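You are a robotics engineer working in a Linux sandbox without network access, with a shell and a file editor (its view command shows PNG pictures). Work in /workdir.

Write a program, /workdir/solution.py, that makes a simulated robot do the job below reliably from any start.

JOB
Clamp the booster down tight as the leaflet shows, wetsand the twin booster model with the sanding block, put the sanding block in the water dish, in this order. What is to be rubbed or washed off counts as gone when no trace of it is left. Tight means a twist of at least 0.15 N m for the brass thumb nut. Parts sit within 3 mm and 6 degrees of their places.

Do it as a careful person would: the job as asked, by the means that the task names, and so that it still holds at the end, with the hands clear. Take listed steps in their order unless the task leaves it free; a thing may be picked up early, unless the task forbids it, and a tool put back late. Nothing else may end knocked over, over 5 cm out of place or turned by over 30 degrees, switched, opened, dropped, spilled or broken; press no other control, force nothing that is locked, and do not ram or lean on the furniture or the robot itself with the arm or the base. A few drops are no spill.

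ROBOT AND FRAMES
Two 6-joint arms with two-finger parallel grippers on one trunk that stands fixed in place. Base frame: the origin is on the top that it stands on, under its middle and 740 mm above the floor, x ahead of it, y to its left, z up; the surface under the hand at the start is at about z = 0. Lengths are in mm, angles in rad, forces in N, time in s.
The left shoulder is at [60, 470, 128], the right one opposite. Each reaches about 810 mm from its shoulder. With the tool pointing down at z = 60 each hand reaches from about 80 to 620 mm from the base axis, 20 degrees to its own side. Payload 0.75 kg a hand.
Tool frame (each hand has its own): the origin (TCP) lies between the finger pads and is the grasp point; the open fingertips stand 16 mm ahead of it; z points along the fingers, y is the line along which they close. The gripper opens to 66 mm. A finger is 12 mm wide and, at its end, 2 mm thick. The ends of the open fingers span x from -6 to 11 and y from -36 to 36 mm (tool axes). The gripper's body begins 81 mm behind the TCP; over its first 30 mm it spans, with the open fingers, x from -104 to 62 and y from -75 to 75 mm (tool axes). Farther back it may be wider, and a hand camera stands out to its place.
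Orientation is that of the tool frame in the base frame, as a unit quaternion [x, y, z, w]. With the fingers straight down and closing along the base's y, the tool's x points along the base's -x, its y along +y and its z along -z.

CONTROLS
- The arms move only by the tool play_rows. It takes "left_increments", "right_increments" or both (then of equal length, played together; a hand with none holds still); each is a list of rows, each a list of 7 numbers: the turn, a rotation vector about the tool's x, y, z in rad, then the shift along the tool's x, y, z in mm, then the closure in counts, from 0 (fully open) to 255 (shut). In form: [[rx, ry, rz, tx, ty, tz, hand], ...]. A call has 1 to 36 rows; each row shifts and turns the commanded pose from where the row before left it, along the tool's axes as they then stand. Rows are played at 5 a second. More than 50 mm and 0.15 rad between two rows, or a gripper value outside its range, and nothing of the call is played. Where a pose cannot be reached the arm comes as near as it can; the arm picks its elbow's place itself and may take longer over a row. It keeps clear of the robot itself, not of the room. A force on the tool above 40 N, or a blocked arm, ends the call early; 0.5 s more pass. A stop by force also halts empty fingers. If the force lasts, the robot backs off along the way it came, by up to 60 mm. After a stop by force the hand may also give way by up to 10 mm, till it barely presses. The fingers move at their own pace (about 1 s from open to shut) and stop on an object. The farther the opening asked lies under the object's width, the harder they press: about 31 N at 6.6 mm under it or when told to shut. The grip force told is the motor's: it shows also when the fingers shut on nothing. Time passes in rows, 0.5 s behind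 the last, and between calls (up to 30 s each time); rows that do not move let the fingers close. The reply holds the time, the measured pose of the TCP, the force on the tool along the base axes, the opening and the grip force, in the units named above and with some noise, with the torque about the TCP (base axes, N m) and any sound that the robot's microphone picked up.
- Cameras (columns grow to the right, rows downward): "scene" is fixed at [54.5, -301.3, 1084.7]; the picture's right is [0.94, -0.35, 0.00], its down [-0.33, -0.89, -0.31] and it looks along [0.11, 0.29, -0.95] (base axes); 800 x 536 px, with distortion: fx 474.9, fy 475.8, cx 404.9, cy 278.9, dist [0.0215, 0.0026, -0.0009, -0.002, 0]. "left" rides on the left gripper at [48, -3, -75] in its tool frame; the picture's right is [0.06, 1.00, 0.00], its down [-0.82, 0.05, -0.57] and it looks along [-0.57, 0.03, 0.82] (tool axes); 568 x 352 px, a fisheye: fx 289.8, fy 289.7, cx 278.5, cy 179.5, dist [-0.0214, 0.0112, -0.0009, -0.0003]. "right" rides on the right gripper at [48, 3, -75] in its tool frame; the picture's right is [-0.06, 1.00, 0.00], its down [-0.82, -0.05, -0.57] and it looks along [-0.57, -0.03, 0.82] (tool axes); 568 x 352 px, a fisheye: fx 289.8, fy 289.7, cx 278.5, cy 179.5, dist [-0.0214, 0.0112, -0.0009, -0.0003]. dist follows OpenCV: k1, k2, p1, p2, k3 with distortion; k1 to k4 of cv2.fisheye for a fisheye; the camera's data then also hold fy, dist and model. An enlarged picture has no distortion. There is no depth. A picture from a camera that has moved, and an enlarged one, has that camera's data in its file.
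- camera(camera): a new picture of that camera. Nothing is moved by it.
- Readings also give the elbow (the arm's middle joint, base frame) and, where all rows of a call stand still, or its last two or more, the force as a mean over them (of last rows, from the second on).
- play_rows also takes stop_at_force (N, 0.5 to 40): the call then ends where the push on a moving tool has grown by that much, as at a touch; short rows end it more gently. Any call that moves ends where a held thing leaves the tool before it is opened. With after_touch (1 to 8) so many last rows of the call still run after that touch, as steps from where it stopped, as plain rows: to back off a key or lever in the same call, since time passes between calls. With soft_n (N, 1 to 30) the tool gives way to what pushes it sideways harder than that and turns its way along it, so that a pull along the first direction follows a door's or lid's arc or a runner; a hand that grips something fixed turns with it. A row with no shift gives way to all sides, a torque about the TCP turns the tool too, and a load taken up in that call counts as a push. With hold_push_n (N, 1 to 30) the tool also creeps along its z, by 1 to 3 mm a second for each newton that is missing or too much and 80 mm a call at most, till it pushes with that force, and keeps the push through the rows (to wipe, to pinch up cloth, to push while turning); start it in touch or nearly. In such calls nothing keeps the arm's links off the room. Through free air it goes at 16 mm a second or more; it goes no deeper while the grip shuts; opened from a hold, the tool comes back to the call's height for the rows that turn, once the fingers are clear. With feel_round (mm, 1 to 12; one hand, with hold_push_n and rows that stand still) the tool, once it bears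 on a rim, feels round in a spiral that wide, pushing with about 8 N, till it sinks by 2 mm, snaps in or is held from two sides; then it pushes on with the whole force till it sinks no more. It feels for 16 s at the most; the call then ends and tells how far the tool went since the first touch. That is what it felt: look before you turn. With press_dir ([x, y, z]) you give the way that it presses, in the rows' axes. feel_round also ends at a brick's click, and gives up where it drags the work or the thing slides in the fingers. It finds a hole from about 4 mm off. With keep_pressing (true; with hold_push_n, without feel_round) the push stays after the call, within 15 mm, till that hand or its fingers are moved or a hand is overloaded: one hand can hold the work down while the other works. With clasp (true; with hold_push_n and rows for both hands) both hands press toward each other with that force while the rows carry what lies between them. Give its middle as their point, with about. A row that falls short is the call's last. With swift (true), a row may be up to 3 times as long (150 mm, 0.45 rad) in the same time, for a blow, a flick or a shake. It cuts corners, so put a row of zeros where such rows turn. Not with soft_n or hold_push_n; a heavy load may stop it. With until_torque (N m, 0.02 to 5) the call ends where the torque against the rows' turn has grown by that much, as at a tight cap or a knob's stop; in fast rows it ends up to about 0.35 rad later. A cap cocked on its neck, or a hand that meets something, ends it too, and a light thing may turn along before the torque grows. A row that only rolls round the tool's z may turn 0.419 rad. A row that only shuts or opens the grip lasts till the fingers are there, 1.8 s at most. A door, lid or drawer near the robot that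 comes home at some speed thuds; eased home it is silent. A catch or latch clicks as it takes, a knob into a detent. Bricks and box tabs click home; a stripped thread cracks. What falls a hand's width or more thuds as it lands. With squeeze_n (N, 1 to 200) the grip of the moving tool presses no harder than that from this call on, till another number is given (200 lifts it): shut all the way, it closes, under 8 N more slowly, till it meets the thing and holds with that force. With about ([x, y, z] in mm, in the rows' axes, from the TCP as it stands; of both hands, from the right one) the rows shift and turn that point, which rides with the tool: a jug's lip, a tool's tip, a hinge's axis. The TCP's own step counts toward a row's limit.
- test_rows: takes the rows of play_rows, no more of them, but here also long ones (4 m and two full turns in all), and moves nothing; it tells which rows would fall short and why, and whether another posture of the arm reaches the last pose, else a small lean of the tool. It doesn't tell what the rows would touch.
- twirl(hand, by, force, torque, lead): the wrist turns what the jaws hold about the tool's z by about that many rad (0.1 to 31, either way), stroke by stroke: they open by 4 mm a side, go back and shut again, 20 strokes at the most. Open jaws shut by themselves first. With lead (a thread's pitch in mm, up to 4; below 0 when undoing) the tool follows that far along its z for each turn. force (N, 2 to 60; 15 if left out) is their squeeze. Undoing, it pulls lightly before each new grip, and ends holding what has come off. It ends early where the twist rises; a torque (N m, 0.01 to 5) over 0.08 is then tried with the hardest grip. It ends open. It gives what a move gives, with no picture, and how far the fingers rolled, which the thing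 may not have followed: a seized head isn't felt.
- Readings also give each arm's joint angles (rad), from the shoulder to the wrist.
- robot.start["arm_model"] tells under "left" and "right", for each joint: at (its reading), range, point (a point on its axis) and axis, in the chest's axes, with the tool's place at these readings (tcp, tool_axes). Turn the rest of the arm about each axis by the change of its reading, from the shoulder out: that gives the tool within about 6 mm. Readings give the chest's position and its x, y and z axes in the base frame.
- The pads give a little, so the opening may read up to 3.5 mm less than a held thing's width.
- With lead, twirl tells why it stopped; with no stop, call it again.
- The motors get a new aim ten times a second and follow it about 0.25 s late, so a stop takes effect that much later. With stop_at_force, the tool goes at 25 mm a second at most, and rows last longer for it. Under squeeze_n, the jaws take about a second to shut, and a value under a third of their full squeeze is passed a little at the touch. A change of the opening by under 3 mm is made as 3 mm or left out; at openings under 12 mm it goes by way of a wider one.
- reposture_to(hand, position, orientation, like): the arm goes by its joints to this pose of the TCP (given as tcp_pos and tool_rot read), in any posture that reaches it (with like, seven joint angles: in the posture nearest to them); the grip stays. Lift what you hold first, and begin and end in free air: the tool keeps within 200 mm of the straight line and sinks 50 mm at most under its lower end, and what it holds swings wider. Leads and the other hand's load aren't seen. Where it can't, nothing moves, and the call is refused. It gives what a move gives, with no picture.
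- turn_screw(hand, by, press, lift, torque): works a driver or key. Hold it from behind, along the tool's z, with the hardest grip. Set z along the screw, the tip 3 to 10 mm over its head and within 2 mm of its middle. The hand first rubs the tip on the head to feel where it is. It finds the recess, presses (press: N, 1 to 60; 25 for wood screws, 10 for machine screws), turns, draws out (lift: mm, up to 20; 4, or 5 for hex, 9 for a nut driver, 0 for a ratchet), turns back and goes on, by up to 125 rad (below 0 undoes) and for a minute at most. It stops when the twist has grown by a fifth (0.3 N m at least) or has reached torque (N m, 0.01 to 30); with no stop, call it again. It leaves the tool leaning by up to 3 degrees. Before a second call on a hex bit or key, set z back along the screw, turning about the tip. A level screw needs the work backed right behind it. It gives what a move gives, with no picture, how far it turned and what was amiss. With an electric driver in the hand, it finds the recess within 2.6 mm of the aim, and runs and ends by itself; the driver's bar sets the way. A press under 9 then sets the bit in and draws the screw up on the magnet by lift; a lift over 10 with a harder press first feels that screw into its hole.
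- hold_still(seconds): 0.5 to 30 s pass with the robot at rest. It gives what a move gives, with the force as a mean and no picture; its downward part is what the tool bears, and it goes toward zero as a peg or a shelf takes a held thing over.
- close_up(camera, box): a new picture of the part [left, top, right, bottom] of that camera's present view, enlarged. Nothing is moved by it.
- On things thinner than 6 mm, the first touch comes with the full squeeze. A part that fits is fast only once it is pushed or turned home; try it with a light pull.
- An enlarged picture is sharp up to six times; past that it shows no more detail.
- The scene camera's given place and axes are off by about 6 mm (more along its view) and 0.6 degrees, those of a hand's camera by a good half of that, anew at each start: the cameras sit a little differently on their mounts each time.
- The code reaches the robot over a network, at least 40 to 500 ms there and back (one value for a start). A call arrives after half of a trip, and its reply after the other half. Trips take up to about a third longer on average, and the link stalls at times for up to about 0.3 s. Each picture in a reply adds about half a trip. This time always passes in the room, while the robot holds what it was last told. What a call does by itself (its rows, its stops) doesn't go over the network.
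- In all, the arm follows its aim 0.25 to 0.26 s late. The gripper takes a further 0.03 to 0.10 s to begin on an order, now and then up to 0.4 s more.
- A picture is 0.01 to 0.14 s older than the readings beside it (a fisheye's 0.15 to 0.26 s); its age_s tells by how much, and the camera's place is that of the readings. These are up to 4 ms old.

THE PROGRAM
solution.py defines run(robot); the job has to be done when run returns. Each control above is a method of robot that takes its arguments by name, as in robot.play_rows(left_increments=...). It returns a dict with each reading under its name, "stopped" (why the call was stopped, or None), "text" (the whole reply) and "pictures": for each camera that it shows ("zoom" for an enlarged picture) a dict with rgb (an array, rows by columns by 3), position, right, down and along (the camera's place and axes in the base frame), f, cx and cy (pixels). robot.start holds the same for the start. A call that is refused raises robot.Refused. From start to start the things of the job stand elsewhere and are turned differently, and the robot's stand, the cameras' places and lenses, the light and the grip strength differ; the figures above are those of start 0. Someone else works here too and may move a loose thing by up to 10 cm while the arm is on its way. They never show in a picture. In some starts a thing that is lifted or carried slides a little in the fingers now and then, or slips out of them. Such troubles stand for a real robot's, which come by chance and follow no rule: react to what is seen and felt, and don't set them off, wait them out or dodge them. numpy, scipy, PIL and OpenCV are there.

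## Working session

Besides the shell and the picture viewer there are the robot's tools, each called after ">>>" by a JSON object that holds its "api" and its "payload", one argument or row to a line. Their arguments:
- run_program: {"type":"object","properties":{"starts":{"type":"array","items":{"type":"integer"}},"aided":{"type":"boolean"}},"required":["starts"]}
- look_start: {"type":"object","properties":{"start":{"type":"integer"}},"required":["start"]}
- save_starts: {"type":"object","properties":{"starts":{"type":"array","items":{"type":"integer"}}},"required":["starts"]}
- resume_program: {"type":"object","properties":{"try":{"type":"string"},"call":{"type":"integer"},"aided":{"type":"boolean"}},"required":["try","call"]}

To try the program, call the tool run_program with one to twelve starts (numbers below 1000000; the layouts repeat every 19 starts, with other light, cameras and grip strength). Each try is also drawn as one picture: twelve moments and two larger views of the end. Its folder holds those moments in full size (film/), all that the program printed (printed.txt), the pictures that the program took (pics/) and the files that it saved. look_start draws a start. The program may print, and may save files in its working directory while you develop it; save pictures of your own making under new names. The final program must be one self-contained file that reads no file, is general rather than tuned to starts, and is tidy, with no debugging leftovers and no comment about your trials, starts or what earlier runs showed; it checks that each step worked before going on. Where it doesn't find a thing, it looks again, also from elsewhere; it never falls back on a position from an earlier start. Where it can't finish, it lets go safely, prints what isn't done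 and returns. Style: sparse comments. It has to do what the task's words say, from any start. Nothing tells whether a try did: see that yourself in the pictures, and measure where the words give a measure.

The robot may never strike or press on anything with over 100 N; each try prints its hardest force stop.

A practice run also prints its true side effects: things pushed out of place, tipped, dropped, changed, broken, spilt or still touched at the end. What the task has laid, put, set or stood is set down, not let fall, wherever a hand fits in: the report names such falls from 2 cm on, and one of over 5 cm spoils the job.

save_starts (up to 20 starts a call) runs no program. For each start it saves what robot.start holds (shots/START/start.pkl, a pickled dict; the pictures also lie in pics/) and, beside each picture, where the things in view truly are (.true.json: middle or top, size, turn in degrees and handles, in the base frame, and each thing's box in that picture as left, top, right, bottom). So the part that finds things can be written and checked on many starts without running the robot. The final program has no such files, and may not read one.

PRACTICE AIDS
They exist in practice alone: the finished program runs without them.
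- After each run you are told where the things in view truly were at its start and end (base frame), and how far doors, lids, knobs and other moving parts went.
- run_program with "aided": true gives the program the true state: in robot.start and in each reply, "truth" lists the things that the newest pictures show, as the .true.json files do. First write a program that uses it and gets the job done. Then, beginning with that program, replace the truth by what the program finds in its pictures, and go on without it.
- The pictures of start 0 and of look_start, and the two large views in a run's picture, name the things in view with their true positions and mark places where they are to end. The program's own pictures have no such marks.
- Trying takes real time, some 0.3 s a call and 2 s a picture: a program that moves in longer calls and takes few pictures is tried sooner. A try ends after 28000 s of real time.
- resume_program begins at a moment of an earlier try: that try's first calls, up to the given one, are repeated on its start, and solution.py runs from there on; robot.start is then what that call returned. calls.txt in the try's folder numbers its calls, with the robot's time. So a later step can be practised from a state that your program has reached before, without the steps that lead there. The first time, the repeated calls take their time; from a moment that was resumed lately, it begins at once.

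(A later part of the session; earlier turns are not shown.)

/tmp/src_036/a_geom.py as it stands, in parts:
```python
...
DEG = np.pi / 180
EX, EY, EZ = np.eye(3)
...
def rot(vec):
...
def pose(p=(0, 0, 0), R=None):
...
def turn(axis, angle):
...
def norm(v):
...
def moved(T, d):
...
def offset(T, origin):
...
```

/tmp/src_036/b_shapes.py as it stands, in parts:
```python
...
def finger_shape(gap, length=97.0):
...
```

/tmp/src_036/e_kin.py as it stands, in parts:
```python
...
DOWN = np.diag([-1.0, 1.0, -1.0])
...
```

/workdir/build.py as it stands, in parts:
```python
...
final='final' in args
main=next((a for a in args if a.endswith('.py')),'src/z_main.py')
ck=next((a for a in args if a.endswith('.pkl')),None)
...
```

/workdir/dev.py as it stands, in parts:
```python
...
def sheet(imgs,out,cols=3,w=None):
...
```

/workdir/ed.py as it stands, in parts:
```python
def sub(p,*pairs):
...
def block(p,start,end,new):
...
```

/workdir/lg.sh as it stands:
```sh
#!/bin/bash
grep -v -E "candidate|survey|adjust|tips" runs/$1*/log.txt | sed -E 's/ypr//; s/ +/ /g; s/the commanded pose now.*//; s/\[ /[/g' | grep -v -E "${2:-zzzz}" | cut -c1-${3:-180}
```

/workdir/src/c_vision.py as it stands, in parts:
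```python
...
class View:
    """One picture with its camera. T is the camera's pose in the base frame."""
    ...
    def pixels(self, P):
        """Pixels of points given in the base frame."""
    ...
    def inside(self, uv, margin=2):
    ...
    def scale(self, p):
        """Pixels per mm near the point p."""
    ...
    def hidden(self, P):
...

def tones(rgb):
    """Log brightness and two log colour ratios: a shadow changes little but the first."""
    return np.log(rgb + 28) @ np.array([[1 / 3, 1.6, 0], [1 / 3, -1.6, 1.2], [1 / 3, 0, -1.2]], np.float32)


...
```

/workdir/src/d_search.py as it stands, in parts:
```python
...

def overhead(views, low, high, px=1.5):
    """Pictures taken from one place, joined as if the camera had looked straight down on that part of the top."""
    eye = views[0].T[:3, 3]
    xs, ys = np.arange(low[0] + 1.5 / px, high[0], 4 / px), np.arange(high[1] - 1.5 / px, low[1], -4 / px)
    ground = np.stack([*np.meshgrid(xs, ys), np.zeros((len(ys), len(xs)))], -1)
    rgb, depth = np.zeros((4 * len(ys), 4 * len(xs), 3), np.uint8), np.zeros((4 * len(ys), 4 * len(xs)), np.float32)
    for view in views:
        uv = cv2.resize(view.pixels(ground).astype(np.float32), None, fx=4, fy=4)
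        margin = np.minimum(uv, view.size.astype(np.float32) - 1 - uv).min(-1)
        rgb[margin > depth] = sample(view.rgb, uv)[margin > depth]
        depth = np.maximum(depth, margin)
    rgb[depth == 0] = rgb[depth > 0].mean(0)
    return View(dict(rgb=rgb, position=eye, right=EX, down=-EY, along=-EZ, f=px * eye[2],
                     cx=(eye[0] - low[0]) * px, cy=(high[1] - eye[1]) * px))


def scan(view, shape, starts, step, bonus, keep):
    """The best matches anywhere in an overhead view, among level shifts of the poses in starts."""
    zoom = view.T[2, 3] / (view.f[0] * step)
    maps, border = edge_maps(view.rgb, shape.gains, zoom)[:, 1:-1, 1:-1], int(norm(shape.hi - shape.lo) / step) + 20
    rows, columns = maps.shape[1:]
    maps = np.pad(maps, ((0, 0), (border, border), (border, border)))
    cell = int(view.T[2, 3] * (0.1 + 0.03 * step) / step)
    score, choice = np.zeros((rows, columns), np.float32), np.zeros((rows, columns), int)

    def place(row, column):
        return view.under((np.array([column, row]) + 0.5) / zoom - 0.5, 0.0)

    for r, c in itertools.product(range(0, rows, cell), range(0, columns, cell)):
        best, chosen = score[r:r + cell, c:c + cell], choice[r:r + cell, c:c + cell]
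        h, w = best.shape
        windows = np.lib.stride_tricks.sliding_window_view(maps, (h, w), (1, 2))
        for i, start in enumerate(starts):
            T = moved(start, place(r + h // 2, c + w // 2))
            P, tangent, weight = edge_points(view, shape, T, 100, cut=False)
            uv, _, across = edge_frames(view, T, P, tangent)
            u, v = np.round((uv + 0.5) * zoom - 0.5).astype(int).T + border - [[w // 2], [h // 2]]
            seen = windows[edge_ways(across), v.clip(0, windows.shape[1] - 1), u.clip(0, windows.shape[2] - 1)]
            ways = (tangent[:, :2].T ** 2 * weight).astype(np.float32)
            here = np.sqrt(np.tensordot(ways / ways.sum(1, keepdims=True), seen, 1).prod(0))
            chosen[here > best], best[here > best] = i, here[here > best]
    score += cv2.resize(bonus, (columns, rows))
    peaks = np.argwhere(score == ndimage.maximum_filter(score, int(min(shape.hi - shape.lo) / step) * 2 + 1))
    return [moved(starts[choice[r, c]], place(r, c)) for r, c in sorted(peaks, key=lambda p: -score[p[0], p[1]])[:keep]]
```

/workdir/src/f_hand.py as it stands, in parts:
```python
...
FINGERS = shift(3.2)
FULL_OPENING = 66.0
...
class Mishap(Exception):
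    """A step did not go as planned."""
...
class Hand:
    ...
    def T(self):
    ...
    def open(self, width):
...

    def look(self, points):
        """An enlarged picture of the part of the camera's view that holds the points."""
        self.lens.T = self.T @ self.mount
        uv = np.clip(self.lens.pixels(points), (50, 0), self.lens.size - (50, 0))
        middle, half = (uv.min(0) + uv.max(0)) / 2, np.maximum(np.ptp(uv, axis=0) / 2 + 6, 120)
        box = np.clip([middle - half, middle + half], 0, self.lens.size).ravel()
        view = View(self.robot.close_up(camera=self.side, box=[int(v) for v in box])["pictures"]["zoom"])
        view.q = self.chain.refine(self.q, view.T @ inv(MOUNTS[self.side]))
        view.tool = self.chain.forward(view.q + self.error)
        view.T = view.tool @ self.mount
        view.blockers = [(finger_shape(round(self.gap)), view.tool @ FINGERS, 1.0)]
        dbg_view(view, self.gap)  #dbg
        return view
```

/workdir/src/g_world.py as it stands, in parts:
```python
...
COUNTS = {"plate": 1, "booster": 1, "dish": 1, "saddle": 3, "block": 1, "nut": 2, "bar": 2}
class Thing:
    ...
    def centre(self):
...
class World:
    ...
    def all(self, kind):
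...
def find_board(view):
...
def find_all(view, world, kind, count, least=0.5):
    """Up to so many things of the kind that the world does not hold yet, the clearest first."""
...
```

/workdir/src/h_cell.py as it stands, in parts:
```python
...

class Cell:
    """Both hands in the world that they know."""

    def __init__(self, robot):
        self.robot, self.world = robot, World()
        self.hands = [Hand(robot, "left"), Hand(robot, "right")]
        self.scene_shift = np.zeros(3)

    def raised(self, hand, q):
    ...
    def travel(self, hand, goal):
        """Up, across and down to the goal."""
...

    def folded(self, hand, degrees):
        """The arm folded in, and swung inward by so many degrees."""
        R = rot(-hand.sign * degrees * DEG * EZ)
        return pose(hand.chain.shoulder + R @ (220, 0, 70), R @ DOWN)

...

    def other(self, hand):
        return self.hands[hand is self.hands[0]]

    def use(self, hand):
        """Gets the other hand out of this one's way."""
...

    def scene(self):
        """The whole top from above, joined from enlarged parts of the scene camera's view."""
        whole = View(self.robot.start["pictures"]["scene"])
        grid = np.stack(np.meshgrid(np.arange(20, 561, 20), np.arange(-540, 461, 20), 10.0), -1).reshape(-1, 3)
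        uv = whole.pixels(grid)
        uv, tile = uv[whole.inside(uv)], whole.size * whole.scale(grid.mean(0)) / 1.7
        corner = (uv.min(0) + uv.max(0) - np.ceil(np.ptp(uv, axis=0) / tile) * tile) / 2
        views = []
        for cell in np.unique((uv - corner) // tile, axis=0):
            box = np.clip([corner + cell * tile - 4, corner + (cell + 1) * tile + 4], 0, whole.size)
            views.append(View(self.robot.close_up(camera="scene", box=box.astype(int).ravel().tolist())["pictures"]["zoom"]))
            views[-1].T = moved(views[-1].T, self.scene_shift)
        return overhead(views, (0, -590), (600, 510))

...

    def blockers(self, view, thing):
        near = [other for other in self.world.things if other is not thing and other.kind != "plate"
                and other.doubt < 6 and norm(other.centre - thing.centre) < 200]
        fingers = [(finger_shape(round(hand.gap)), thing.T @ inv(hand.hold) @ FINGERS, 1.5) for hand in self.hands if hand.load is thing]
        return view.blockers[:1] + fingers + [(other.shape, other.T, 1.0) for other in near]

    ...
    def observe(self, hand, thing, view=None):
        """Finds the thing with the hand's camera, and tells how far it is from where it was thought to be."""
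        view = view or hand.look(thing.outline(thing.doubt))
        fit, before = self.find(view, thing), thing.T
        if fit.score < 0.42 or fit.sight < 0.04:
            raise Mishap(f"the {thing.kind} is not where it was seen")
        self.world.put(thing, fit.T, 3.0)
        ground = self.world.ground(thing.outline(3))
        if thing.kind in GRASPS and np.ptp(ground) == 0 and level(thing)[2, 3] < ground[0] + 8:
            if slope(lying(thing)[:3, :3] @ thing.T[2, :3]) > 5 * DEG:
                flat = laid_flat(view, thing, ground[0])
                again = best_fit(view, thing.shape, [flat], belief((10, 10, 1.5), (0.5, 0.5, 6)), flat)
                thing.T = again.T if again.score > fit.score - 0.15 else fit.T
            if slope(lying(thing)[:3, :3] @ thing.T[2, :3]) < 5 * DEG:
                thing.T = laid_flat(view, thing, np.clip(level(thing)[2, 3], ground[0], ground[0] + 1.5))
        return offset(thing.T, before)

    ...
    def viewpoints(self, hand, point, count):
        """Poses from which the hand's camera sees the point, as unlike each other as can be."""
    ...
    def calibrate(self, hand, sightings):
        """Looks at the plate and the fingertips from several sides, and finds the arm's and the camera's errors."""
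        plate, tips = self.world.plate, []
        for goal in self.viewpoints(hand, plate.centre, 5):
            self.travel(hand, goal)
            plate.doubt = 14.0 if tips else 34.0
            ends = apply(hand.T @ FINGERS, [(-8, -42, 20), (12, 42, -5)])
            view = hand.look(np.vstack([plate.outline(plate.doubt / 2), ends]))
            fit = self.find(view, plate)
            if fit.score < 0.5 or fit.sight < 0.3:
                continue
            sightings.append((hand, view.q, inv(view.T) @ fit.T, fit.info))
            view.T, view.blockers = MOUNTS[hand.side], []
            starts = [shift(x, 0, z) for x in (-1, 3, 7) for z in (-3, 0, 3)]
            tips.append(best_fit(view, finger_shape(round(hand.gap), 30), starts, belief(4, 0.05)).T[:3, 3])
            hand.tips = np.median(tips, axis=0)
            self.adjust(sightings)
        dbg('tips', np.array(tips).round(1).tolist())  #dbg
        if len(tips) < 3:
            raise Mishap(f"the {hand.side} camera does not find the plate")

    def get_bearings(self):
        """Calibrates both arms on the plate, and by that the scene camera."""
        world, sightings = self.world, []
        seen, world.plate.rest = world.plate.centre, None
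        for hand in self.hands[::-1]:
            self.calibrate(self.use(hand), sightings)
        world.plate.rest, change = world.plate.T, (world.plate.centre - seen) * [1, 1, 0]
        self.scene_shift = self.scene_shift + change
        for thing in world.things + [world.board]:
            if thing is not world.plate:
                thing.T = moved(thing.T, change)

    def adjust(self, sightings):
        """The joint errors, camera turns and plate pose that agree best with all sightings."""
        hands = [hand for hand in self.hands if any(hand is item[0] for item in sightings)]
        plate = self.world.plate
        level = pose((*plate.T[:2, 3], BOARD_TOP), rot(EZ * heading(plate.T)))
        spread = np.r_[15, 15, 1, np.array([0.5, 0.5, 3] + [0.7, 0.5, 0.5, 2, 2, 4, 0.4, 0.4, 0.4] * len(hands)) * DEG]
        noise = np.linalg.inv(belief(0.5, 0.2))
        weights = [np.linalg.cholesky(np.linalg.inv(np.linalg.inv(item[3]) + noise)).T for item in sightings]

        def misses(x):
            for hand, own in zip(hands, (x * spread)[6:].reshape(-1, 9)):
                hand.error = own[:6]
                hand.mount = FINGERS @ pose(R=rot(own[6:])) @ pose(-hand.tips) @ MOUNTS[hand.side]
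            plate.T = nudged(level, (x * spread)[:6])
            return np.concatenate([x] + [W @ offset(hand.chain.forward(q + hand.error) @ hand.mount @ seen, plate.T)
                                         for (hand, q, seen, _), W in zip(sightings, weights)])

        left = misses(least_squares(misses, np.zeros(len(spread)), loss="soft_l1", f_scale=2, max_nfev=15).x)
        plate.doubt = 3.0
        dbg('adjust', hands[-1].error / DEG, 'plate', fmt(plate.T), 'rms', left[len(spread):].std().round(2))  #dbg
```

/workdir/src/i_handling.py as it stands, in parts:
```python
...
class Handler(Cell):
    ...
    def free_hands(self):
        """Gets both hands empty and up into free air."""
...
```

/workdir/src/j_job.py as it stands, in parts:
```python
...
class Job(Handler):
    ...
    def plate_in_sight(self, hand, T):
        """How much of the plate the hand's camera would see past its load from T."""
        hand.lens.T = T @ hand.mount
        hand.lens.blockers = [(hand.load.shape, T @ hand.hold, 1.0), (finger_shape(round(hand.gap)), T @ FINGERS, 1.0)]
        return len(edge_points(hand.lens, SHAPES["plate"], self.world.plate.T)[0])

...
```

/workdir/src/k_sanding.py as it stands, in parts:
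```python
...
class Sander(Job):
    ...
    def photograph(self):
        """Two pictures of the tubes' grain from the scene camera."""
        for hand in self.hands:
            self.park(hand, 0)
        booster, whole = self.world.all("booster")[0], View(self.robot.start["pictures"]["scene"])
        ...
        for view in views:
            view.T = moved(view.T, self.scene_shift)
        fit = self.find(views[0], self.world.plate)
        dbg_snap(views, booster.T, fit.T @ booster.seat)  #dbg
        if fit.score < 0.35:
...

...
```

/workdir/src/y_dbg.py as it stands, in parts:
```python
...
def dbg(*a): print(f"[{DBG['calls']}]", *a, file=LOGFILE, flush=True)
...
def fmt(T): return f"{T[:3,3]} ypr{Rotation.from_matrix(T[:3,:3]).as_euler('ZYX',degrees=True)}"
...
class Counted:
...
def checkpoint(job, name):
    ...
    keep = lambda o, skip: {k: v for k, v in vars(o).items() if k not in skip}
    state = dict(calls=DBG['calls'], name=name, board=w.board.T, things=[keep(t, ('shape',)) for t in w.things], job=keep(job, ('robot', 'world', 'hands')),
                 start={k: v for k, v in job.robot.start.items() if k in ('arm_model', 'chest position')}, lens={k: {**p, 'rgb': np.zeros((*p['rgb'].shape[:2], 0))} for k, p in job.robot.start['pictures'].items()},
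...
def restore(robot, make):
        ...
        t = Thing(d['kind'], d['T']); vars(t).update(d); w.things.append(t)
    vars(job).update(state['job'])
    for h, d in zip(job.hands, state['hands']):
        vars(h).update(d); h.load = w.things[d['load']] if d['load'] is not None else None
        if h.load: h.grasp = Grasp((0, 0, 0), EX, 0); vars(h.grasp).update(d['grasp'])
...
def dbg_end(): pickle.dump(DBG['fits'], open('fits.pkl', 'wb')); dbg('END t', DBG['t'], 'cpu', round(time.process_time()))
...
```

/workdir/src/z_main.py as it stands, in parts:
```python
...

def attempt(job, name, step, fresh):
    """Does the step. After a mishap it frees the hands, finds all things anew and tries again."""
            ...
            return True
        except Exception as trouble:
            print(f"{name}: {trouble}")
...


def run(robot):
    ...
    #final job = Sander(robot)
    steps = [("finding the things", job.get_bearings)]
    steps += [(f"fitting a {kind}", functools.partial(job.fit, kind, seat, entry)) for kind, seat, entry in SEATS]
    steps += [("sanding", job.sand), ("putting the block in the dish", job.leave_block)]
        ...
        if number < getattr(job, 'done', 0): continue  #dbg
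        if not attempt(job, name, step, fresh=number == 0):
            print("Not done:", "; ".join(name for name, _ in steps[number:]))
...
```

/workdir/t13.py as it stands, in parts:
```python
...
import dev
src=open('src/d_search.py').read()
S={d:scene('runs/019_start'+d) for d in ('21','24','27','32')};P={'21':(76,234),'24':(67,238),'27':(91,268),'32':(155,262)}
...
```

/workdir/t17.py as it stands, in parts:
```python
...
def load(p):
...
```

```bash
cd /workdir && cat > e.py <<'E'
from ed import sub, block
sub('f_hand.py',
'''    def look(self, points):
        """An enlarged picture of the part of the camera's view that holds the points."""
        self.lens.T = self.T @ self.mount
        uv = np.clip(self.lens.pixels(points), (50, 0), self.lens.size - (50, 0))
        middle, half = (uv.min(0) + uv.max(0)) / 2, np.maximum(np.ptp(uv, axis=0) / 2 + 6, 120)
        box = np.clip([middle - half, middle + half], 0, self.lens.size).ravel()
        view = View(self.robot.close_up(camera=self.side, box=[int(v) for v in box])["pictures"]["zoom"])
''','''    def lens_at(self, T):
        """The camera as it would stand with the tool at T."""
        self.lens.T, self.lens.blockers = T @ self.mount, [(finger_shape(round(self.gap)), T @ FINGERS, 1.0)]
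        return self.lens

    def look(self, points):
        """An enlarged picture of the part of the camera's view that holds the points."""
        uv = np.clip(self.lens_at(self.T).pixels(points), (50, 0), self.lens.size - (50, 0))
        middle, half = (uv.min(0) + uv.max(0)) / 2, np.maximum(np.ptp(uv, axis=0) / 2 + 6, 120)
        return self.close_up(middle - half, middle + half)

    def close_up(self, low, high):
        view = enlarged(self.robot, self.side, low, high)
''')
sub('c_vision.py','''def tones(rgb):''','''def enlarged(robot, camera, low, high):
    box = np.clip([low, high], 0, np.shape(robot.start["pictures"][camera]["rgb"])[1::-1])
    return View(robot.close_up(camera=camera, box=box.astype(int).ravel().tolist())["pictures"]["zoom"])


def tones(rgb):''')
block('d_search.py','def overhead(','    eye = views','''def overhead(views, low=(0, -590), high=(600, 510), px=1.5):
    """Pictures taken from one place, joined as if the camera had looked straight down on the top."""
''')
sub('d_search.py','''def scan(view,''','''def mosaic(lens, close_up):
    """What a camera sees of the top, joined from enlarged parts of its view."""
    grid = np.stack(np.meshgrid(np.arange(20, 561, 20), np.arange(-540, 461, 20), 10.0), -1).reshape(-1, 3)
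    grid = grid[lens.inside(lens.pixels(grid)) & ~lens.hidden(grid)]
    uv, tile = lens.pixels(grid), lens.size * lens.scale(grid.mean(0)) / 1.7
    corner = (uv.min(0) + uv.max(0) - np.ceil(np.ptp(uv, axis=0) / tile) * tile) / 2
    return overhead([close_up(corner + cell * tile - 4, corner + (cell + 1) * tile + 4)
                     for cell in np.unique((uv - corner) // tile, axis=0)])


def scan(view,''')
sub('j_job.py','''        hand.lens.T = T @ hand.mount
        hand.lens.blockers = [(hand.load.shape, T @ hand.hold, 1.0), (finger_shape(round(hand.gap)), T @ FINGERS, 1.0)]
''','''        hand.lens_at(T).blockers.append((hand.load.shape, T @ hand.hold, 1.0))
''')
sub('h_cell.py','''        self.scene_shift = np.zeros(3)
''','''        self.scene_lens, self.scene_shift = View(robot.start["pictures"]["scene"]), np.zeros(3)
        self.side_view = self.scene_lens.T[2, 2] > -0.82
        self.calibrated = False
''')
block('h_cell.py','    def folded(','    def other(','''    def folded(self, hand, degrees, reach=220, height=198):
        """The arm folded in, and swung inward by so many degrees."""
        R = rot(-hand.sign * degrees * DEG * EZ)
        return pose(hand.chain.shoulder * [1, 1, 0] + R @ (reach, 0, height), R @ DOWN)

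    def park(self, hand, *where):
        if norm(offset(self.folded(hand, *where), hand.T)[:3]) > 30:
            self.travel(hand, self.folded(hand, *where))

''')
block('h_cell.py','    def scene(self)','    def blockers(','''    def scene_close_up(self, low, high):
        view = enlarged(self.robot, "scene", low, high)
        view.T = moved(view.T, self.scene_shift)
        return view

    def clear_the_view(self, degrees):
        """Parks both arms. For a camera at the side, the elbows are lowest with the arms stretched ahead."""
        for hand in self.hands:
            self.park(hand, *((0, 450) if self.side_view else (degrees,)))

    def scene_views(self):
        for degrees in (0,) if self.side_view else (135, 0):
            self.clear_the_view(degrees)
            yield mosaic(self.scene_lens, self.scene_close_up)

    def hand_views(self):
        """Each hand looks out over the top, then back toward its shoulder."""
        for where, spin in (((50, 130, 300), 0), ((45, 460, 260), 170)):
            for hand in self.hands:
                self.use(hand).open(FULL_OPENING)
                self.travel(hand, self.folded(hand, *where) @ turn(EZ, hand.sign * spin * DEG))
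                yield mosaic(hand.lens_at(hand.T), hand.close_up)

    def search(self, kinds, views):
        """Goes through the views till all things of these kinds are found."""
        world = self.world
        for view in views:
            world.board = world.board or find_board(view)
            for kind in kinds:
                if world.board and len(world.all(kind)) < COUNTS[kind]:
                    world.things += find_all(view, world, kind, COUNTS[kind] - len(world.all(kind)))
            dbg('survey', [(t.kind, t.centre.round().tolist(), round(float(t.T[2, 2]), 2)) for t in world.things])  #dbg
            if all(len(world.all(kind)) == COUNTS[kind] for kind in kinds):
                return True
        return False

    def survey(self, close):
        """Finds all loose things anew, if close then first with the hands' cameras."""
        plate = self.world.plate
        self.world.things = [thing for thing in self.world.things if thing is plate or thing.seat is not None]
        if plate.doubt == LOST:
            hand = self.use(self.hands[int(plate.centre[1] < 0)])
            for goal in self.viewpoints(hand, plate.centre, 3):
                self.travel(hand, goal)
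                with contextlib.suppress(Mishap):
                    self.observe(hand, plate)
        views = [self.scene_views(), self.hand_views()][::-1 if close or self.side_view else 1]
        if not self.search(COUNTS, itertools.chain(*views)):
            raise Mishap("not all things are found")

''')
sub('h_cell.py','''class Cell:''','''LOST = 110.0


class Cell:''',
'''            raise Mishap(f"the {thing.kind} is not where it was seen")
''','''            thing.doubt = LOST
            raise Mishap(f"the {thing.kind} is not where it was seen")
''',
'''plate.doubt = 14.0 if tips else 34.0''','''plate.doubt = 14.0 if tips else LOST if self.side_view and not sightings else 34.0''')
block('h_cell.py','    def get_bearings','    def adjust','''    def get_bearings(self):
        """Finds the plate, calibrates both arms on it, and by that the scene camera."""
        world, sightings = self.world, []
        world.things, world.board = [], None
        from_afar = self.search(["plate"], self.scene_views())
        if not from_afar and not self.search(["plate"], self.hand_views()):
            raise Mishap("the plate is not found")
        seen = world.plate.centre
        for hand in self.hands[::-1]:
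            self.calibrate(self.use(hand), sightings)
        self.scene_shift = (world.plate.centre - seen) * [1, 1, 0] * from_afar
        world.plate.rest, world.board.T = world.plate.T, moved(world.board.T, self.scene_shift)
        self.calibrated = True

''')
block('k_sanding.py','''        for hand in self.hands:
            self.park(hand, 0)''','        fit = self.find','''        self.clear_the_view(0)
        booster, half = self.world.all("booster")[0], self.scene_lens.size / 12
        middle = self.scene_lens.pixels(booster.centre - self.scene_shift)
        half = half * max(self.scene_lens.scale(booster.centre) / 0.55, 1)
        views = [self.scene_close_up(middle - half, middle + half) for _ in range(2)]
''')
block('z_main.py','def attempt','        except Exc','''def attempt(job, name, step):
    """Does the step. After a mishap it frees the hands, finds all things anew and tries again."""
    for number in range(7):
        try:
            if number:
                job.free_hands()
            if not job.calibrated:
                job.get_bearings()
            if number or not job.world.complete:
                job.survey(close=number in (3, 5))
                if not number: checkpoint(job, 'survey')  #dbg
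            step()
            return True
''')
sub('z_main.py','''    steps = [("finding the things", job.get_bearings)]
    steps += [(f"fit''','''    steps = [(f"fit''',''', fresh=number == 0)''',''')''')
sub('y_dbg.py',"keep(job, ('robot', 'world', 'hands'))","keep(job, ('robot', 'world', 'hands', 'scene_lens'))",
"    vars(job).update(state['job'])\n","    vars(job).update(state['job'])\n    if 'calibrated' not in state['job']: job.calibrated = True; job.done -= 1\n")
E
python e.py
cat > exp9.py <<'E'


def run(robot):
    robot = Counted(robot); job = Sander(robot)
    job.get_bearings(); checkpoint(job, 'bearings')
    dbg('shift', job.scene_shift, 'board', fmt(job.world.board.T))
    for k, v in enumerate(itertools.chain(job.hand_views(), job.scene_views())):
        dbg('view', k, fmt(v.T))
        pickle.dump(dict(rgb=v.rgb, position=v.T[:3, 3], right=EX, down=-EY, along=-EZ, f=v.f[0], cx=v.c[0], cy=v.c[1]), open(f'view_{k}.pkl', 'wb'))
    dbg_end()
E
python build.py exp9.py
```

```text
2021 lines
```

>>> {"api": "run_program", "payload": {
  "starts": [109,202,222,223,2,13]
}}

```text
start 109: the program ran to its end; ended at 269 s after 176 calls; force stops 0; side effects: none; picture: runs/042_start109/film.png
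truly, at the start (base frame, mm): cradle plate middle [269.0, -61.0, 52.0], turned -149.0 degrees; twin booster model middle [425.0, 200.0, 24.0], turned -90.0 degrees; blue saddle middle [277.0, 109.0, 19.0], turned 90.0 degrees; blue saddle middle [265.0, 174.0, 19.0], turned -89.0 degrees; blue saddle middle [265.0, 224.0, 19.0], turned -90.0 degrees; orange clamp bar middle [122.0, 219.0, 11.0], turned -100.0 degrees; orange clamp bar middle [234.0, 300.0, 19.0], turned -124.0 degrees; brass thumb nut middle [348.0, -215.0, 16.0], turned 173.0 degrees; brass thumb nut middle [400.0, -394.0, 16.0], turned 26.0 degrees; sanding block middle [316.0, -265.0, 20.0], turned 159.0 degrees; wet dish top [216.0, -325.0, 13.0], turned 84.0 degrees; sanding board middle [360.0, -50.0, 4.0], turned -90.0 degrees; water dish middle [216.0, -325.0, 24.0], turned 84.0 degrees; cradle leaflet middle [634.0, -71.0, 133.0], turned -90.0 degrees
truly, at the end (base frame, mm): cradle plate middle [269.0, -61.0, 52.0], turned -149.0 degrees; twin booster model middle [425.0, 200.0, 24.0], turned -90.0 degrees; blue saddle middle [277.0, 109.0, 19.0], turned 90.0 degrees; blue saddle middle [265.0, 174.0, 19.0], turned -89.0 degrees; blue saddle middle [265.0, 224.0, 19.0], turned -90.0 degrees; orange clamp bar middle [122.0, 219.0, 11.0], turned -100.0 degrees; orange clamp bar middle [234.0, 300.0, 19.0], turned -124.0 degrees; brass thumb nut middle [348.0, -215.0, 16.0], turned 173.0 degrees; brass thumb nut middle [400.0, -394.0, 16.0], turned 26.0 degrees; sanding block middle [316.0, -265.0, 20.0], turned 159.0 degrees; folded blue t-shirt middle [387.0, 540.0, 31.0], turned -89.0 degrees; folded blue t-shirt middle [397.0, 544.0, 10.0], turned -91.0 degrees; water dish middle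 [216.0, -325.0, 24.0], turned 84.0 degrees; cradle leaflet middle [634.0, -71.0, 133.0], turned -90.0 degrees

start 202: the program ran to its end; ended at 166 s after 124 calls; force stops 0; side effects: none; picture: runs/042_start202/film.png
truly, at the start (base frame, mm): cradle plate middle [275.0, -123.0, 51.0], turned 168.0 degrees; twin booster model middle [425.0, 200.0, 24.0], turned -90.0 degrees; blue saddle middle [324.0, 42.0, 19.0], turned -100.0 degrees; blue saddle middle [136.0, 120.0, 11.0], turned -151.0 degrees; blue saddle middle [297.0, 305.0, 19.0], turned -72.0 degrees; orange clamp bar middle [228.0, 342.0, 15.0], turned 2.0 degrees; orange clamp bar middle [44.0, 231.0, 11.0], turned -148.0 degrees; brass thumb nut middle [457.0, -104.0, 16.0], turned -19.0 degrees; brass thumb nut middle [417.0, -379.0, 16.0], turned 78.0 degrees; sanding block middle [325.0, -245.0, 20.0], turned -175.0 degrees; wet dish top [256.0, -368.0, 13.0], turned -173.0 degrees; sanding board middle [360.0, -50.0, 4.0], turned -90.0 degrees; cradle leaflet middle [635.0, -50.0, 133.0], turned -90.0 degrees; water dish middle [256.0, -368.0, 24.0], turned -173.0 degrees; folded blue t-shirt middle [387.0, 540.0, 31.0], turned -89.0 degrees
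truly, at the end (base frame, mm): cradle plate middle [275.0, -123.0, 51.0], turned 168.0 degrees; twin booster model middle [425.0, 200.0, 24.0], turned -90.0 degrees; blue saddle middle [324.0, 42.0, 19.0], turned -100.0 degrees; blue saddle middle [136.0, 120.0, 11.0], turned -151.0 degrees; blue saddle middle [297.0, 305.0, 19.0], turned -72.0 degrees; orange clamp bar middle [228.0, 342.0, 15.0], turned 2.0 degrees; orange clamp bar middle [44.0, 231.0, 11.0], turned -148.0 degrees; brass thumb nut middle [457.0, -104.0, 16.0], turned -19.0 degrees; brass thumb nut middle [417.0, -379.0, 16.0], turned 78.0 degrees; sanding block middle [325.0, -245.0, 20.0], turned -175.0 degrees; folded blue t-shirt middle [387.0, 540.0, 31.0], turned -89.0 degrees; folded blue t-shirt middle [397.0, 545.0, 10.0], turned -91.0 degrees; water dish middle [256.0, -368.0, 24.0], turned -173.0 degrees

start 222: the program ran to its end; ended at 224 s after 129 calls; force stops 0; side effects: none; picture: runs/042_start222/film.png
truly, at the start (base frame, mm): cradle plate middle [310.0, 0.0, 52.0], turned -90.0 degrees; twin booster model middle [425.0, 250.0, 24.0], turned -90.0 degrees; blue saddle middle [173.0, -108.0, 15.0], turned -101.0 degrees; blue saddle middle [91.0, 170.0, 11.0], turned 87.0 degrees; blue saddle middle [265.0, 274.0, 19.0], turned -90.0 degrees; orange clamp bar middle [137.0, 266.0, 11.0], turned 128.0 degrees; orange clamp bar middle [265.0, 342.0, 19.0], turned 118.0 degrees; brass thumb nut middle [442.0, -109.0, 16.0], turned 141.0 degrees; brass thumb nut middle [400.0, -368.0, 16.0], turned -55.0 degrees; sanding block middle [191.0, 96.0, 18.0], turned -49.0 degrees; wet dish top [238.0, -262.0, 13.0], turned 140.0 degrees; sanding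 board middle [360.0, 0.0, 4.0], turned -90.0 degrees; water dish middle [238.0, -262.0, 24.0], turned 140.0 degrees; cradle leaflet middle [642.0, 1.0, 133.0], turned -91.0 degrees
truly, at the end (base frame, mm): cradle plate middle [310.0, 0.0, 52.0], turned -90.0 degrees; twin booster model middle [425.0, 250.0, 24.0], turned -90.0 degrees; blue saddle middle [173.0, -108.0, 15.0], turned -101.0 degrees; blue saddle middle [91.0, 170.0, 11.0], turned 87.0 degrees; blue saddle middle [265.0, 274.0, 19.0], turned -90.0 degrees; orange clamp bar middle [137.0, 266.0, 11.0], turned 128.0 degrees; orange clamp bar middle [265.0, 342.0, 19.0], turned 118.0 degrees; brass thumb nut middle [442.0, -109.0, 16.0], turned 141.0 degrees; brass thumb nut middle [400.0, -368.0, 16.0], turned -55.0 degrees; sanding block middle [191.0, 96.0, 18.0], turned -49.0 degrees; wet dish top [238.0, -262.0, 13.0], turned 140.0 degrees; folded blue t-shirt middle [387.0, 590.0, 31.0], turned -89.0 degrees; folded blue t-shirt middle [397.0, 595.0, 10.0], turned -91.0 degrees; water dish middle [238.0, -262.0, 24.0], turned 140.0 degrees

start 223: the program ran to its end; ended at 175 s after 129 calls; force stops 0; side effects: none; picture: runs/042_start223/film.png
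truly, at the start (base frame, mm): cradle plate middle [269.0, -61.0, 52.0], turned -149.0 degrees; twin booster model middle [425.0, 200.0, 24.0], turned -90.0 degrees; blue saddle middle [277.0, 109.0, 19.0], turned 90.0 degrees; blue saddle middle [265.0, 174.0, 19.0], turned -89.0 degrees; blue saddle middle [265.0, 224.0, 19.0], turned -90.0 degrees; orange clamp bar middle [122.0, 219.0, 11.0], turned -100.0 degrees; orange clamp bar middle [234.0, 300.0, 19.0], turned -124.0 degrees; brass thumb nut middle [348.0, -215.0, 16.0], turned 173.0 degrees; brass thumb nut middle [400.0, -394.0, 16.0], turned 26.0 degrees; sanding block middle [316.0, -265.0, 20.0], turned 159.0 degrees; wet dish top [216.0, -325.0, 13.0], turned 84.0 degrees; sanding board middle [360.0, -50.0, 4.0], turned -90.0 degrees; water dish middle [216.0, -325.0, 24.0], turned 84.0 degrees; cradle leaflet middle [634.0, -70.0, 133.0], turned -90.0 degrees
truly, at the end (base frame, mm): cradle plate middle [269.0, -61.0, 52.0], turned -149.0 degrees; twin booster model middle [425.0, 200.0, 24.0], turned -90.0 degrees; blue saddle middle [277.0, 109.0, 19.0], turned 90.0 degrees; blue saddle middle [265.0, 174.0, 19.0], turned -89.0 degrees; blue saddle middle [265.0, 224.0, 19.0], turned -90.0 degrees; orange clamp bar middle [122.0, 219.0, 11.0], turned -100.0 degrees; orange clamp bar middle [234.0, 300.0, 19.0], turned -124.0 degrees; brass thumb nut middle [348.0, -215.0, 16.0], turned 173.0 degrees; brass thumb nut middle [400.0, -394.0, 16.0], turned 26.0 degrees; sanding block middle [316.0, -265.0, 20.0], turned 159.0 degrees; wet dish top [216.0, -325.0, 13.0], turned 84.0 degrees; folded blue t-shirt middle [387.0, 540.0, 31.0], turned -89.0 degrees; folded blue t-shirt middle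 [397.0, 545.0, 10.0], turned -91.0 degrees; water dish middle [216.0, -325.0, 24.0], turned 84.0 degrees; cradle leaflet middle [634.0, -70.0, 133.0], turned -90.0 degrees

start 2: the program ran to its end; ended at 202 s after 154 calls; force stops 0; side effects: none; picture: runs/042_start2/film.png
truly, at the start (base frame, mm): cradle plate middle [260.0, 0.0, 52.0], turned -90.0 degrees; twin booster model middle [375.0, 250.0, 24.0], turned -90.0 degrees; blue saddle middle [135.0, 103.0, 16.0], turned 141.0 degrees; blue saddle middle [71.0, -88.0, 11.0], turned -15.0 degrees; blue saddle middle [137.0, 244.0, 16.0], turned -33.0 degrees; orange clamp bar middle [72.0, 233.0, 11.0], turned 0.0 degrees; orange clamp bar middle [233.0, 419.0, 7.0], turned 81.0 degrees; brass thumb nut middle [407.0, 19.0, 16.0], turned -141.0 degrees; brass thumb nut middle [357.0, -373.0, 16.0], turned 31.0 degrees; sanding block middle [126.0, -190.0, 16.0], turned 165.0 degrees; wet dish top [196.0, -303.0, 13.0], turned -177.0 degrees; sanding board middle [310.0, 0.0, 4.0], turned -90.0 degrees; cradle leaflet middle [586.0, -104.0, 133.0], turned -90.0 degrees; water dish middle [196.0, -303.0, 24.0], turned -177.0 degrees
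truly, at the end (base frame, mm): cradle plate middle [260.0, 0.0, 52.0], turned -90.0 degrees; twin booster model middle [375.0, 250.0, 24.0], turned -90.0 degrees; blue saddle middle [135.0, 103.0, 16.0], turned 141.0 degrees; blue saddle middle [71.0, -88.0, 11.0], turned -15.0 degrees; blue saddle middle [137.0, 244.0, 16.0], turned -33.0 degrees; orange clamp bar middle [72.0, 233.0, 11.0], turned 0.0 degrees; orange clamp bar middle [233.0, 419.0, 7.0], turned 81.0 degrees; brass thumb nut middle [407.0, 19.0, 16.0], turned -141.0 degrees; brass thumb nut middle [357.0, -373.0, 16.0], turned 31.0 degrees; sanding block middle [126.0, -190.0, 16.0], turned 165.0 degrees; wet dish top [196.0, -303.0, 13.0], turned -177.0 degrees; folded blue t-shirt middle [337.0, 590.0, 31.0], turned -89.0 degrees; folded blue t-shirt middle [347.0, 594.0, 10.0], turned -91.0 degrees; water dish middle [196.0, -303.0, 24.0], turned -177.0 degrees

start 13: the program ran to its end; ended at 234 s after 156 calls; force stops 0; side effects: none; picture: runs/042_start13/film.png
truly, at the start (base frame, mm): cradle plate middle [310.0, 0.0, 52.0], turned -90.0 degrees; twin booster model middle [425.0, 250.0, 24.0], turned -90.0 degrees; blue saddle middle [173.0, -108.0, 15.0], turned -101.0 degrees; blue saddle middle [91.0, 170.0, 11.0], turned 87.0 degrees; blue saddle middle [265.0, 274.0, 19.0], turned -90.0 degrees; orange clamp bar middle [137.0, 266.0, 11.0], turned 128.0 degrees; orange clamp bar middle [265.0, 342.0, 19.0], turned 118.0 degrees; brass thumb nut middle [442.0, -109.0, 16.0], turned 141.0 degrees; brass thumb nut middle [400.0, -368.0, 16.0], turned -55.0 degrees; sanding block middle [191.0, 96.0, 18.0], turned -49.0 degrees; wet dish top [238.0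, -262.0, 13.0], turned 140.0 degrees; sanding board middle [360.0, 0.0, 4.0], turned -90.0 degrees; water dish middle [238.0, -262.0, 24.0], turned 140.0 degrees; cradle leaflet middle [642.0, 1.0, 133.0], turned -91.0 degrees; folded blue t-shirt middle [387.0, 590.0, 31.0], turned -89.0 degrees; folded blue t-shirt middle [397.0, 595.0, 10.0], turned -91.0 degrees
truly, at the end (base frame, mm): cradle plate middle [310.0, 0.0, 52.0], turned -90.0 degrees; twin booster model middle [425.0, 250.0, 24.0], turned -90.0 degrees; blue saddle middle [173.0, -108.0, 15.0], turned -101.0 degrees; blue saddle middle [91.0, 170.0, 11.0], turned 87.0 degrees; blue saddle middle [265.0, 274.0, 19.0], turned -90.0 degrees; orange clamp bar middle [137.0, 266.0, 11.0], turned 128.0 degrees; orange clamp bar middle [265.0, 342.0, 19.0], turned 118.0 degrees; brass thumb nut middle [442.0, -109.0, 16.0], turned 141.0 degrees; brass thumb nut middle [400.0, -368.0, 16.0], turned -55.0 degrees; sanding block middle [191.0, 96.0, 18.0], turned -49.0 degrees; wet dish top [238.0, -262.0, 13.0], turned 140.0 degrees; folded blue t-shirt middle [387.0, 590.0, 31.0], turned -89.0 degrees; folded blue t-shirt middle [397.0, 595.0, 10.0], turned -91.0 degrees; water dish middle [238.0, -262.0, 24.0], turned 140.0 degrees
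```

```bash
cd /workdir; for s in 109 202 222 223 2 13; do echo == $s; grep -v "adjust\|tips" runs/042_start$s/log.txt | sed -E 's/ypr//; s/ +/ /g' | cut -c1-150 | grep -v -E "^\[[0-9]+\] fit plate 0\.[6-9].*moved \[ ?-?[0-4]\." ; done
cat > t28.py <<'E'
from dev import *
ims=[]
for s in sys.argv[1:]:
    for f in sorted(glob.glob(f'runs/042_start{s}/view_*.pkl'))[:5]:
        ims.append(np.ascontiguousarray(np.rot90(pickle.load(open(f,'rb'))['rgb'])))
    ims.append(ims[-1]*0)
sheet(ims,'v/m.png',3,660)
E
python t28.py 202 109
```

```text
== 109
[14] survey []
[32] survey []
[49] survey []
[60] candidate plate [253.2 -46.9 2.5] [27.7 0.8 1.4] 0.69 0.6 0.98 0.5
[60] candidate plate [300.2 170.3 10.1] [-6.1 -3.4 1.6] 0.15 0.12 0.99 0.5
[60] candidate plate [265. 316.3 5. ] [98.1 5.7 -2.3] 0.07 0.06 0.97 0.5
[60] survey [('plate', [256.0, -46.0, 49.0], 1.0)]
[67] fit plate 0.65/0.80 [264.4 -63. 0.7] [28.1 1.4 2.3] moved [ 9.3 -18. -5.5]
[107] CHECKPOINT bearings t 178.9 cpu 29
[107] shift [ 0. -0. 0.] board [348. -35.8 0. ] [86.9 0. 0. ]
[122] view 0 [113.1 405.3 375. ] [ 0. 0. 180.]
[140] view 1 [ 108.8 -407. 380.9] [ 0. 0. 180.]
[151] view 2 [426.7 117.1 336.9] [ 0. 0. 180.]
[164] view 3 [ 431.7 -118.6 340. ] [ 0. 0. 180.]
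[176] view 4 [-265.7 607.9 496.6] [ 0. 0. 180.]
[176] END t 266.8 cpu 34
== 202
[12] candidate plate [440. 231.9 5.4] [89.8 0.2 0.4] 0.25 0.15 0.98 0.5
[12] candidate plate [ 273.1 -142.8 -3.4] [167.8 0.3 -0.4] 0.64 0.57 0.95 0.5
[12] candidate plate [315.5 304.4 4.1] [ 0. 0.4 -0.1] 0.2 0.12 0.98 0.5
[12] survey [('plate', [267.0, -129.0, 47.0], 1.0)]
[19] fit plate 0.78/0.91 [ 276.2 -122.4 3.1] [168.5 0.8 -0.2] moved [ 8.8 6.5 -0.9]
[58] CHECKPOINT bearings t 92.9 cpu 10
[58] shift [4.6 7.6 0. ] board [352.1 -37.6 0. ] [90. 0. 0.]
[73] view 0 [110.8 407.1 374.3] [ 0. 0. 180.]
[90] view 1 [ 109.5 -402.4 378.1] [ 0. 0. 180.]
[101] view 2 [428.6 119.3 335.5] [ 0. 0. 180.]
[114] view 3 [ 429.6 -118.2 340.9] [ 0. 0. 180.]
[124] view 4 [-730.8 2309.7 1283.3] [ 0. 0. 180.]
[124] END t 165.7 cpu 14
== 222
[16] candidate plate [317. -18. 4.2] [89.9 0.2 -0.5] 0.76 0.71 0.98 0.5
[16] candidate plate [228.4 161.4 5.7] [137.7 2.6 -0.1] 0.2 0.09 0.98 0.5
[16] candidate plate [460.6 318.9 -0.6] [90.9 -1.1 -9.7] 0.21 0.02 0.96 0.5
[16] survey [('plate', [314.0, -14.0, 51.0], 1.0)]
[23] fit plate 0.72/0.88 [308.3 6.6 4. ] [90.8 -1. 0.2] moved [-6.5 20.6 -3.9]
[39] fit plate 0.59/0.63 [313.9 -1.3 7.8] [89.9 -0.4 -0.3] moved [ 2.7 -0.8 -0.1]
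[46] fit plate 0.70/0.75 [302.1 -14.9 8.4] [91.4 3.1 -0.9] moved [ -9.3 -15.9 0.5]
[58] fit plate 0.58/0.85 [305. 4. 9.2] [90.7 -0.2 0.1] moved [0.2 0.2 1.5]
[62] fit plate 0.52/0.61 [304.4 3. 9.1] [90.4 0.4 -0.5] moved [ 0. -1.4 1.2]
[62] CHECKPOINT bearings t 118.9 cpu 11
[62] shift [-10.4 17.9 -0. ] board [353.2 6.2 0. ] [89.8 0. 0. ]
[74] view 0 [115.3 402.4 374.9] [ 0. 0. 180.]
[91] view 1 [ 114.3 -402.3 378. ] [ 0. 0. 180.]
[102] view 2 [423. 121. 334.3] [ 0. 0. 180.]
[115] view 3 [ 424.2 -117.2 335.5] [ 0. 0. 180.]
[129] view 4 [-199.7 936.5 862.5] [ 0. 0. 180.]
[129] END t 218.4 cpu 16
== 223
[14] candidate plate [267.6 -84.9 1.8] [30.4 0.2 -0.2] 0.78 0.77 0.97 0.5
[14] candidate plate [251.9 208.8 2.8] [90.7 -4.2 -2.3] 0.2 0.14 0.98 0.5
[14] candidate plate [462. 199. -5.1] [88.5 2.4 3. ] 0.23 0.13 0.96 0.5
[14] survey [('plate', [267.0, -83.0, 47.0], 1.0)]
[60] CHECKPOINT bearings t 94.2 cpu 10
[60] shift [ 2.2 22.3 0. ] board [358. -44.2 0. ] [89.6 0. 0. ]
[75] view 0 [114.7 401.6 370.5] [ 0. 0. 180.]
[93] view 1 [ 113.3 -405.2 370.4] [ 0. 0. 180.]
[104] view 2 [423.7 121.6 328.6] [ 0. 0. 180.]
[117] view 3 [ 426.9 -117.5 331.9] [ 0. 0. 180.]
[129] view 4 [ -46. 861.7 1001.8] [ 0. 0. 180.]
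[129] END t 173.7 cpu 15
== 2
[20] candidate plate [263.3 -1.2 4.4] [90.2 -0.3 0.6] 0.82 0.8 0.99 0.5
[20] candidate plate [ 206.9 -273.7 3.3] [90.4 -1.8 -1.7] 0.28 0.21 1.0 0.5
[20] candidate plate [411.9 262.4 7.1] [90.1 0.2 -0.1] 0.2 0.11 0.97 0.5
[20] survey [('plate', [263.0, -2.0, 51.0], 1.0)]
[65] CHECKPOINT bearings t 103.0 cpu 11
[65] shift [ 2.4 0.3 -0. ] board [315.2 -2.1 0. ] [90.1 0. 0. ]
[77] view 0 [111.9 400.7 376. ] [ 0. 0. 180.]
[94] view 1 [ 111.6 -401.9 373.4] [ 0. 0. 180.]
[105] view 2 [426.6 120.1 335.2] [ 0. 0. 180.]
[118] view 3 [ 425.5 -119.7 333.4] [ 0. 0. 180.]
[136] view 4 [ -5.6 -228.6 1058.3] [ 0. 0. 180.]
[154] view 5 [ -5.6 -228.6 1058.3] [ 0. 0. 180.]
[154] END t 199.9 cpu 16
== 13
[20] candidate plate [310.8 0.2 3.2] [89.7 -0.1 1. ] 0.88 0.86 1.0 0.5
[20] candidate plate [329.8 330.8 22.1] [-1.4 -2.1 -1. ] 0.26 0.19 0.98 0.5
[20] candidate plate [462.6 261.7 5.3] [90.5 -2.1 2. ] 0.21 0.12 0.97 0.5
[20] survey [('plate', [310.0, -1.0, 51.0], 1.0)]
[41] fit plate 0.52/0.62 [311.2 -1.4 7.6] [89.6 -0.4 -0.5] moved [-0.9 -1.3 -0.4]
[65] CHECKPOINT bearings t 111.0 cpu 10
[65] shift [-5.1 2.6 -0. ] board [354.9 1.7 0. ] [89.7 0. 0. ]
[80] view 0 [109.6 404. 379.2] [ 0. 0. 180.]
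[96] view 1 [ 108.4 -402.6 372. ] [ 0. 0. 180.]
[107] view 2 [432.9 118.9 334.6] [ 0. 0. 180.]
[120] view 3 [ 430. -121. 331.5] [ 0. 0. 180.]
[138] view 4 [ 63.8 -141.3 1040. ] [ 0. 0. 180.]
[156] view 5 [ 63.8 -141.3 1040. ] [ 0. 0. 180.]
[156] END t 229.2 cpu 16
```

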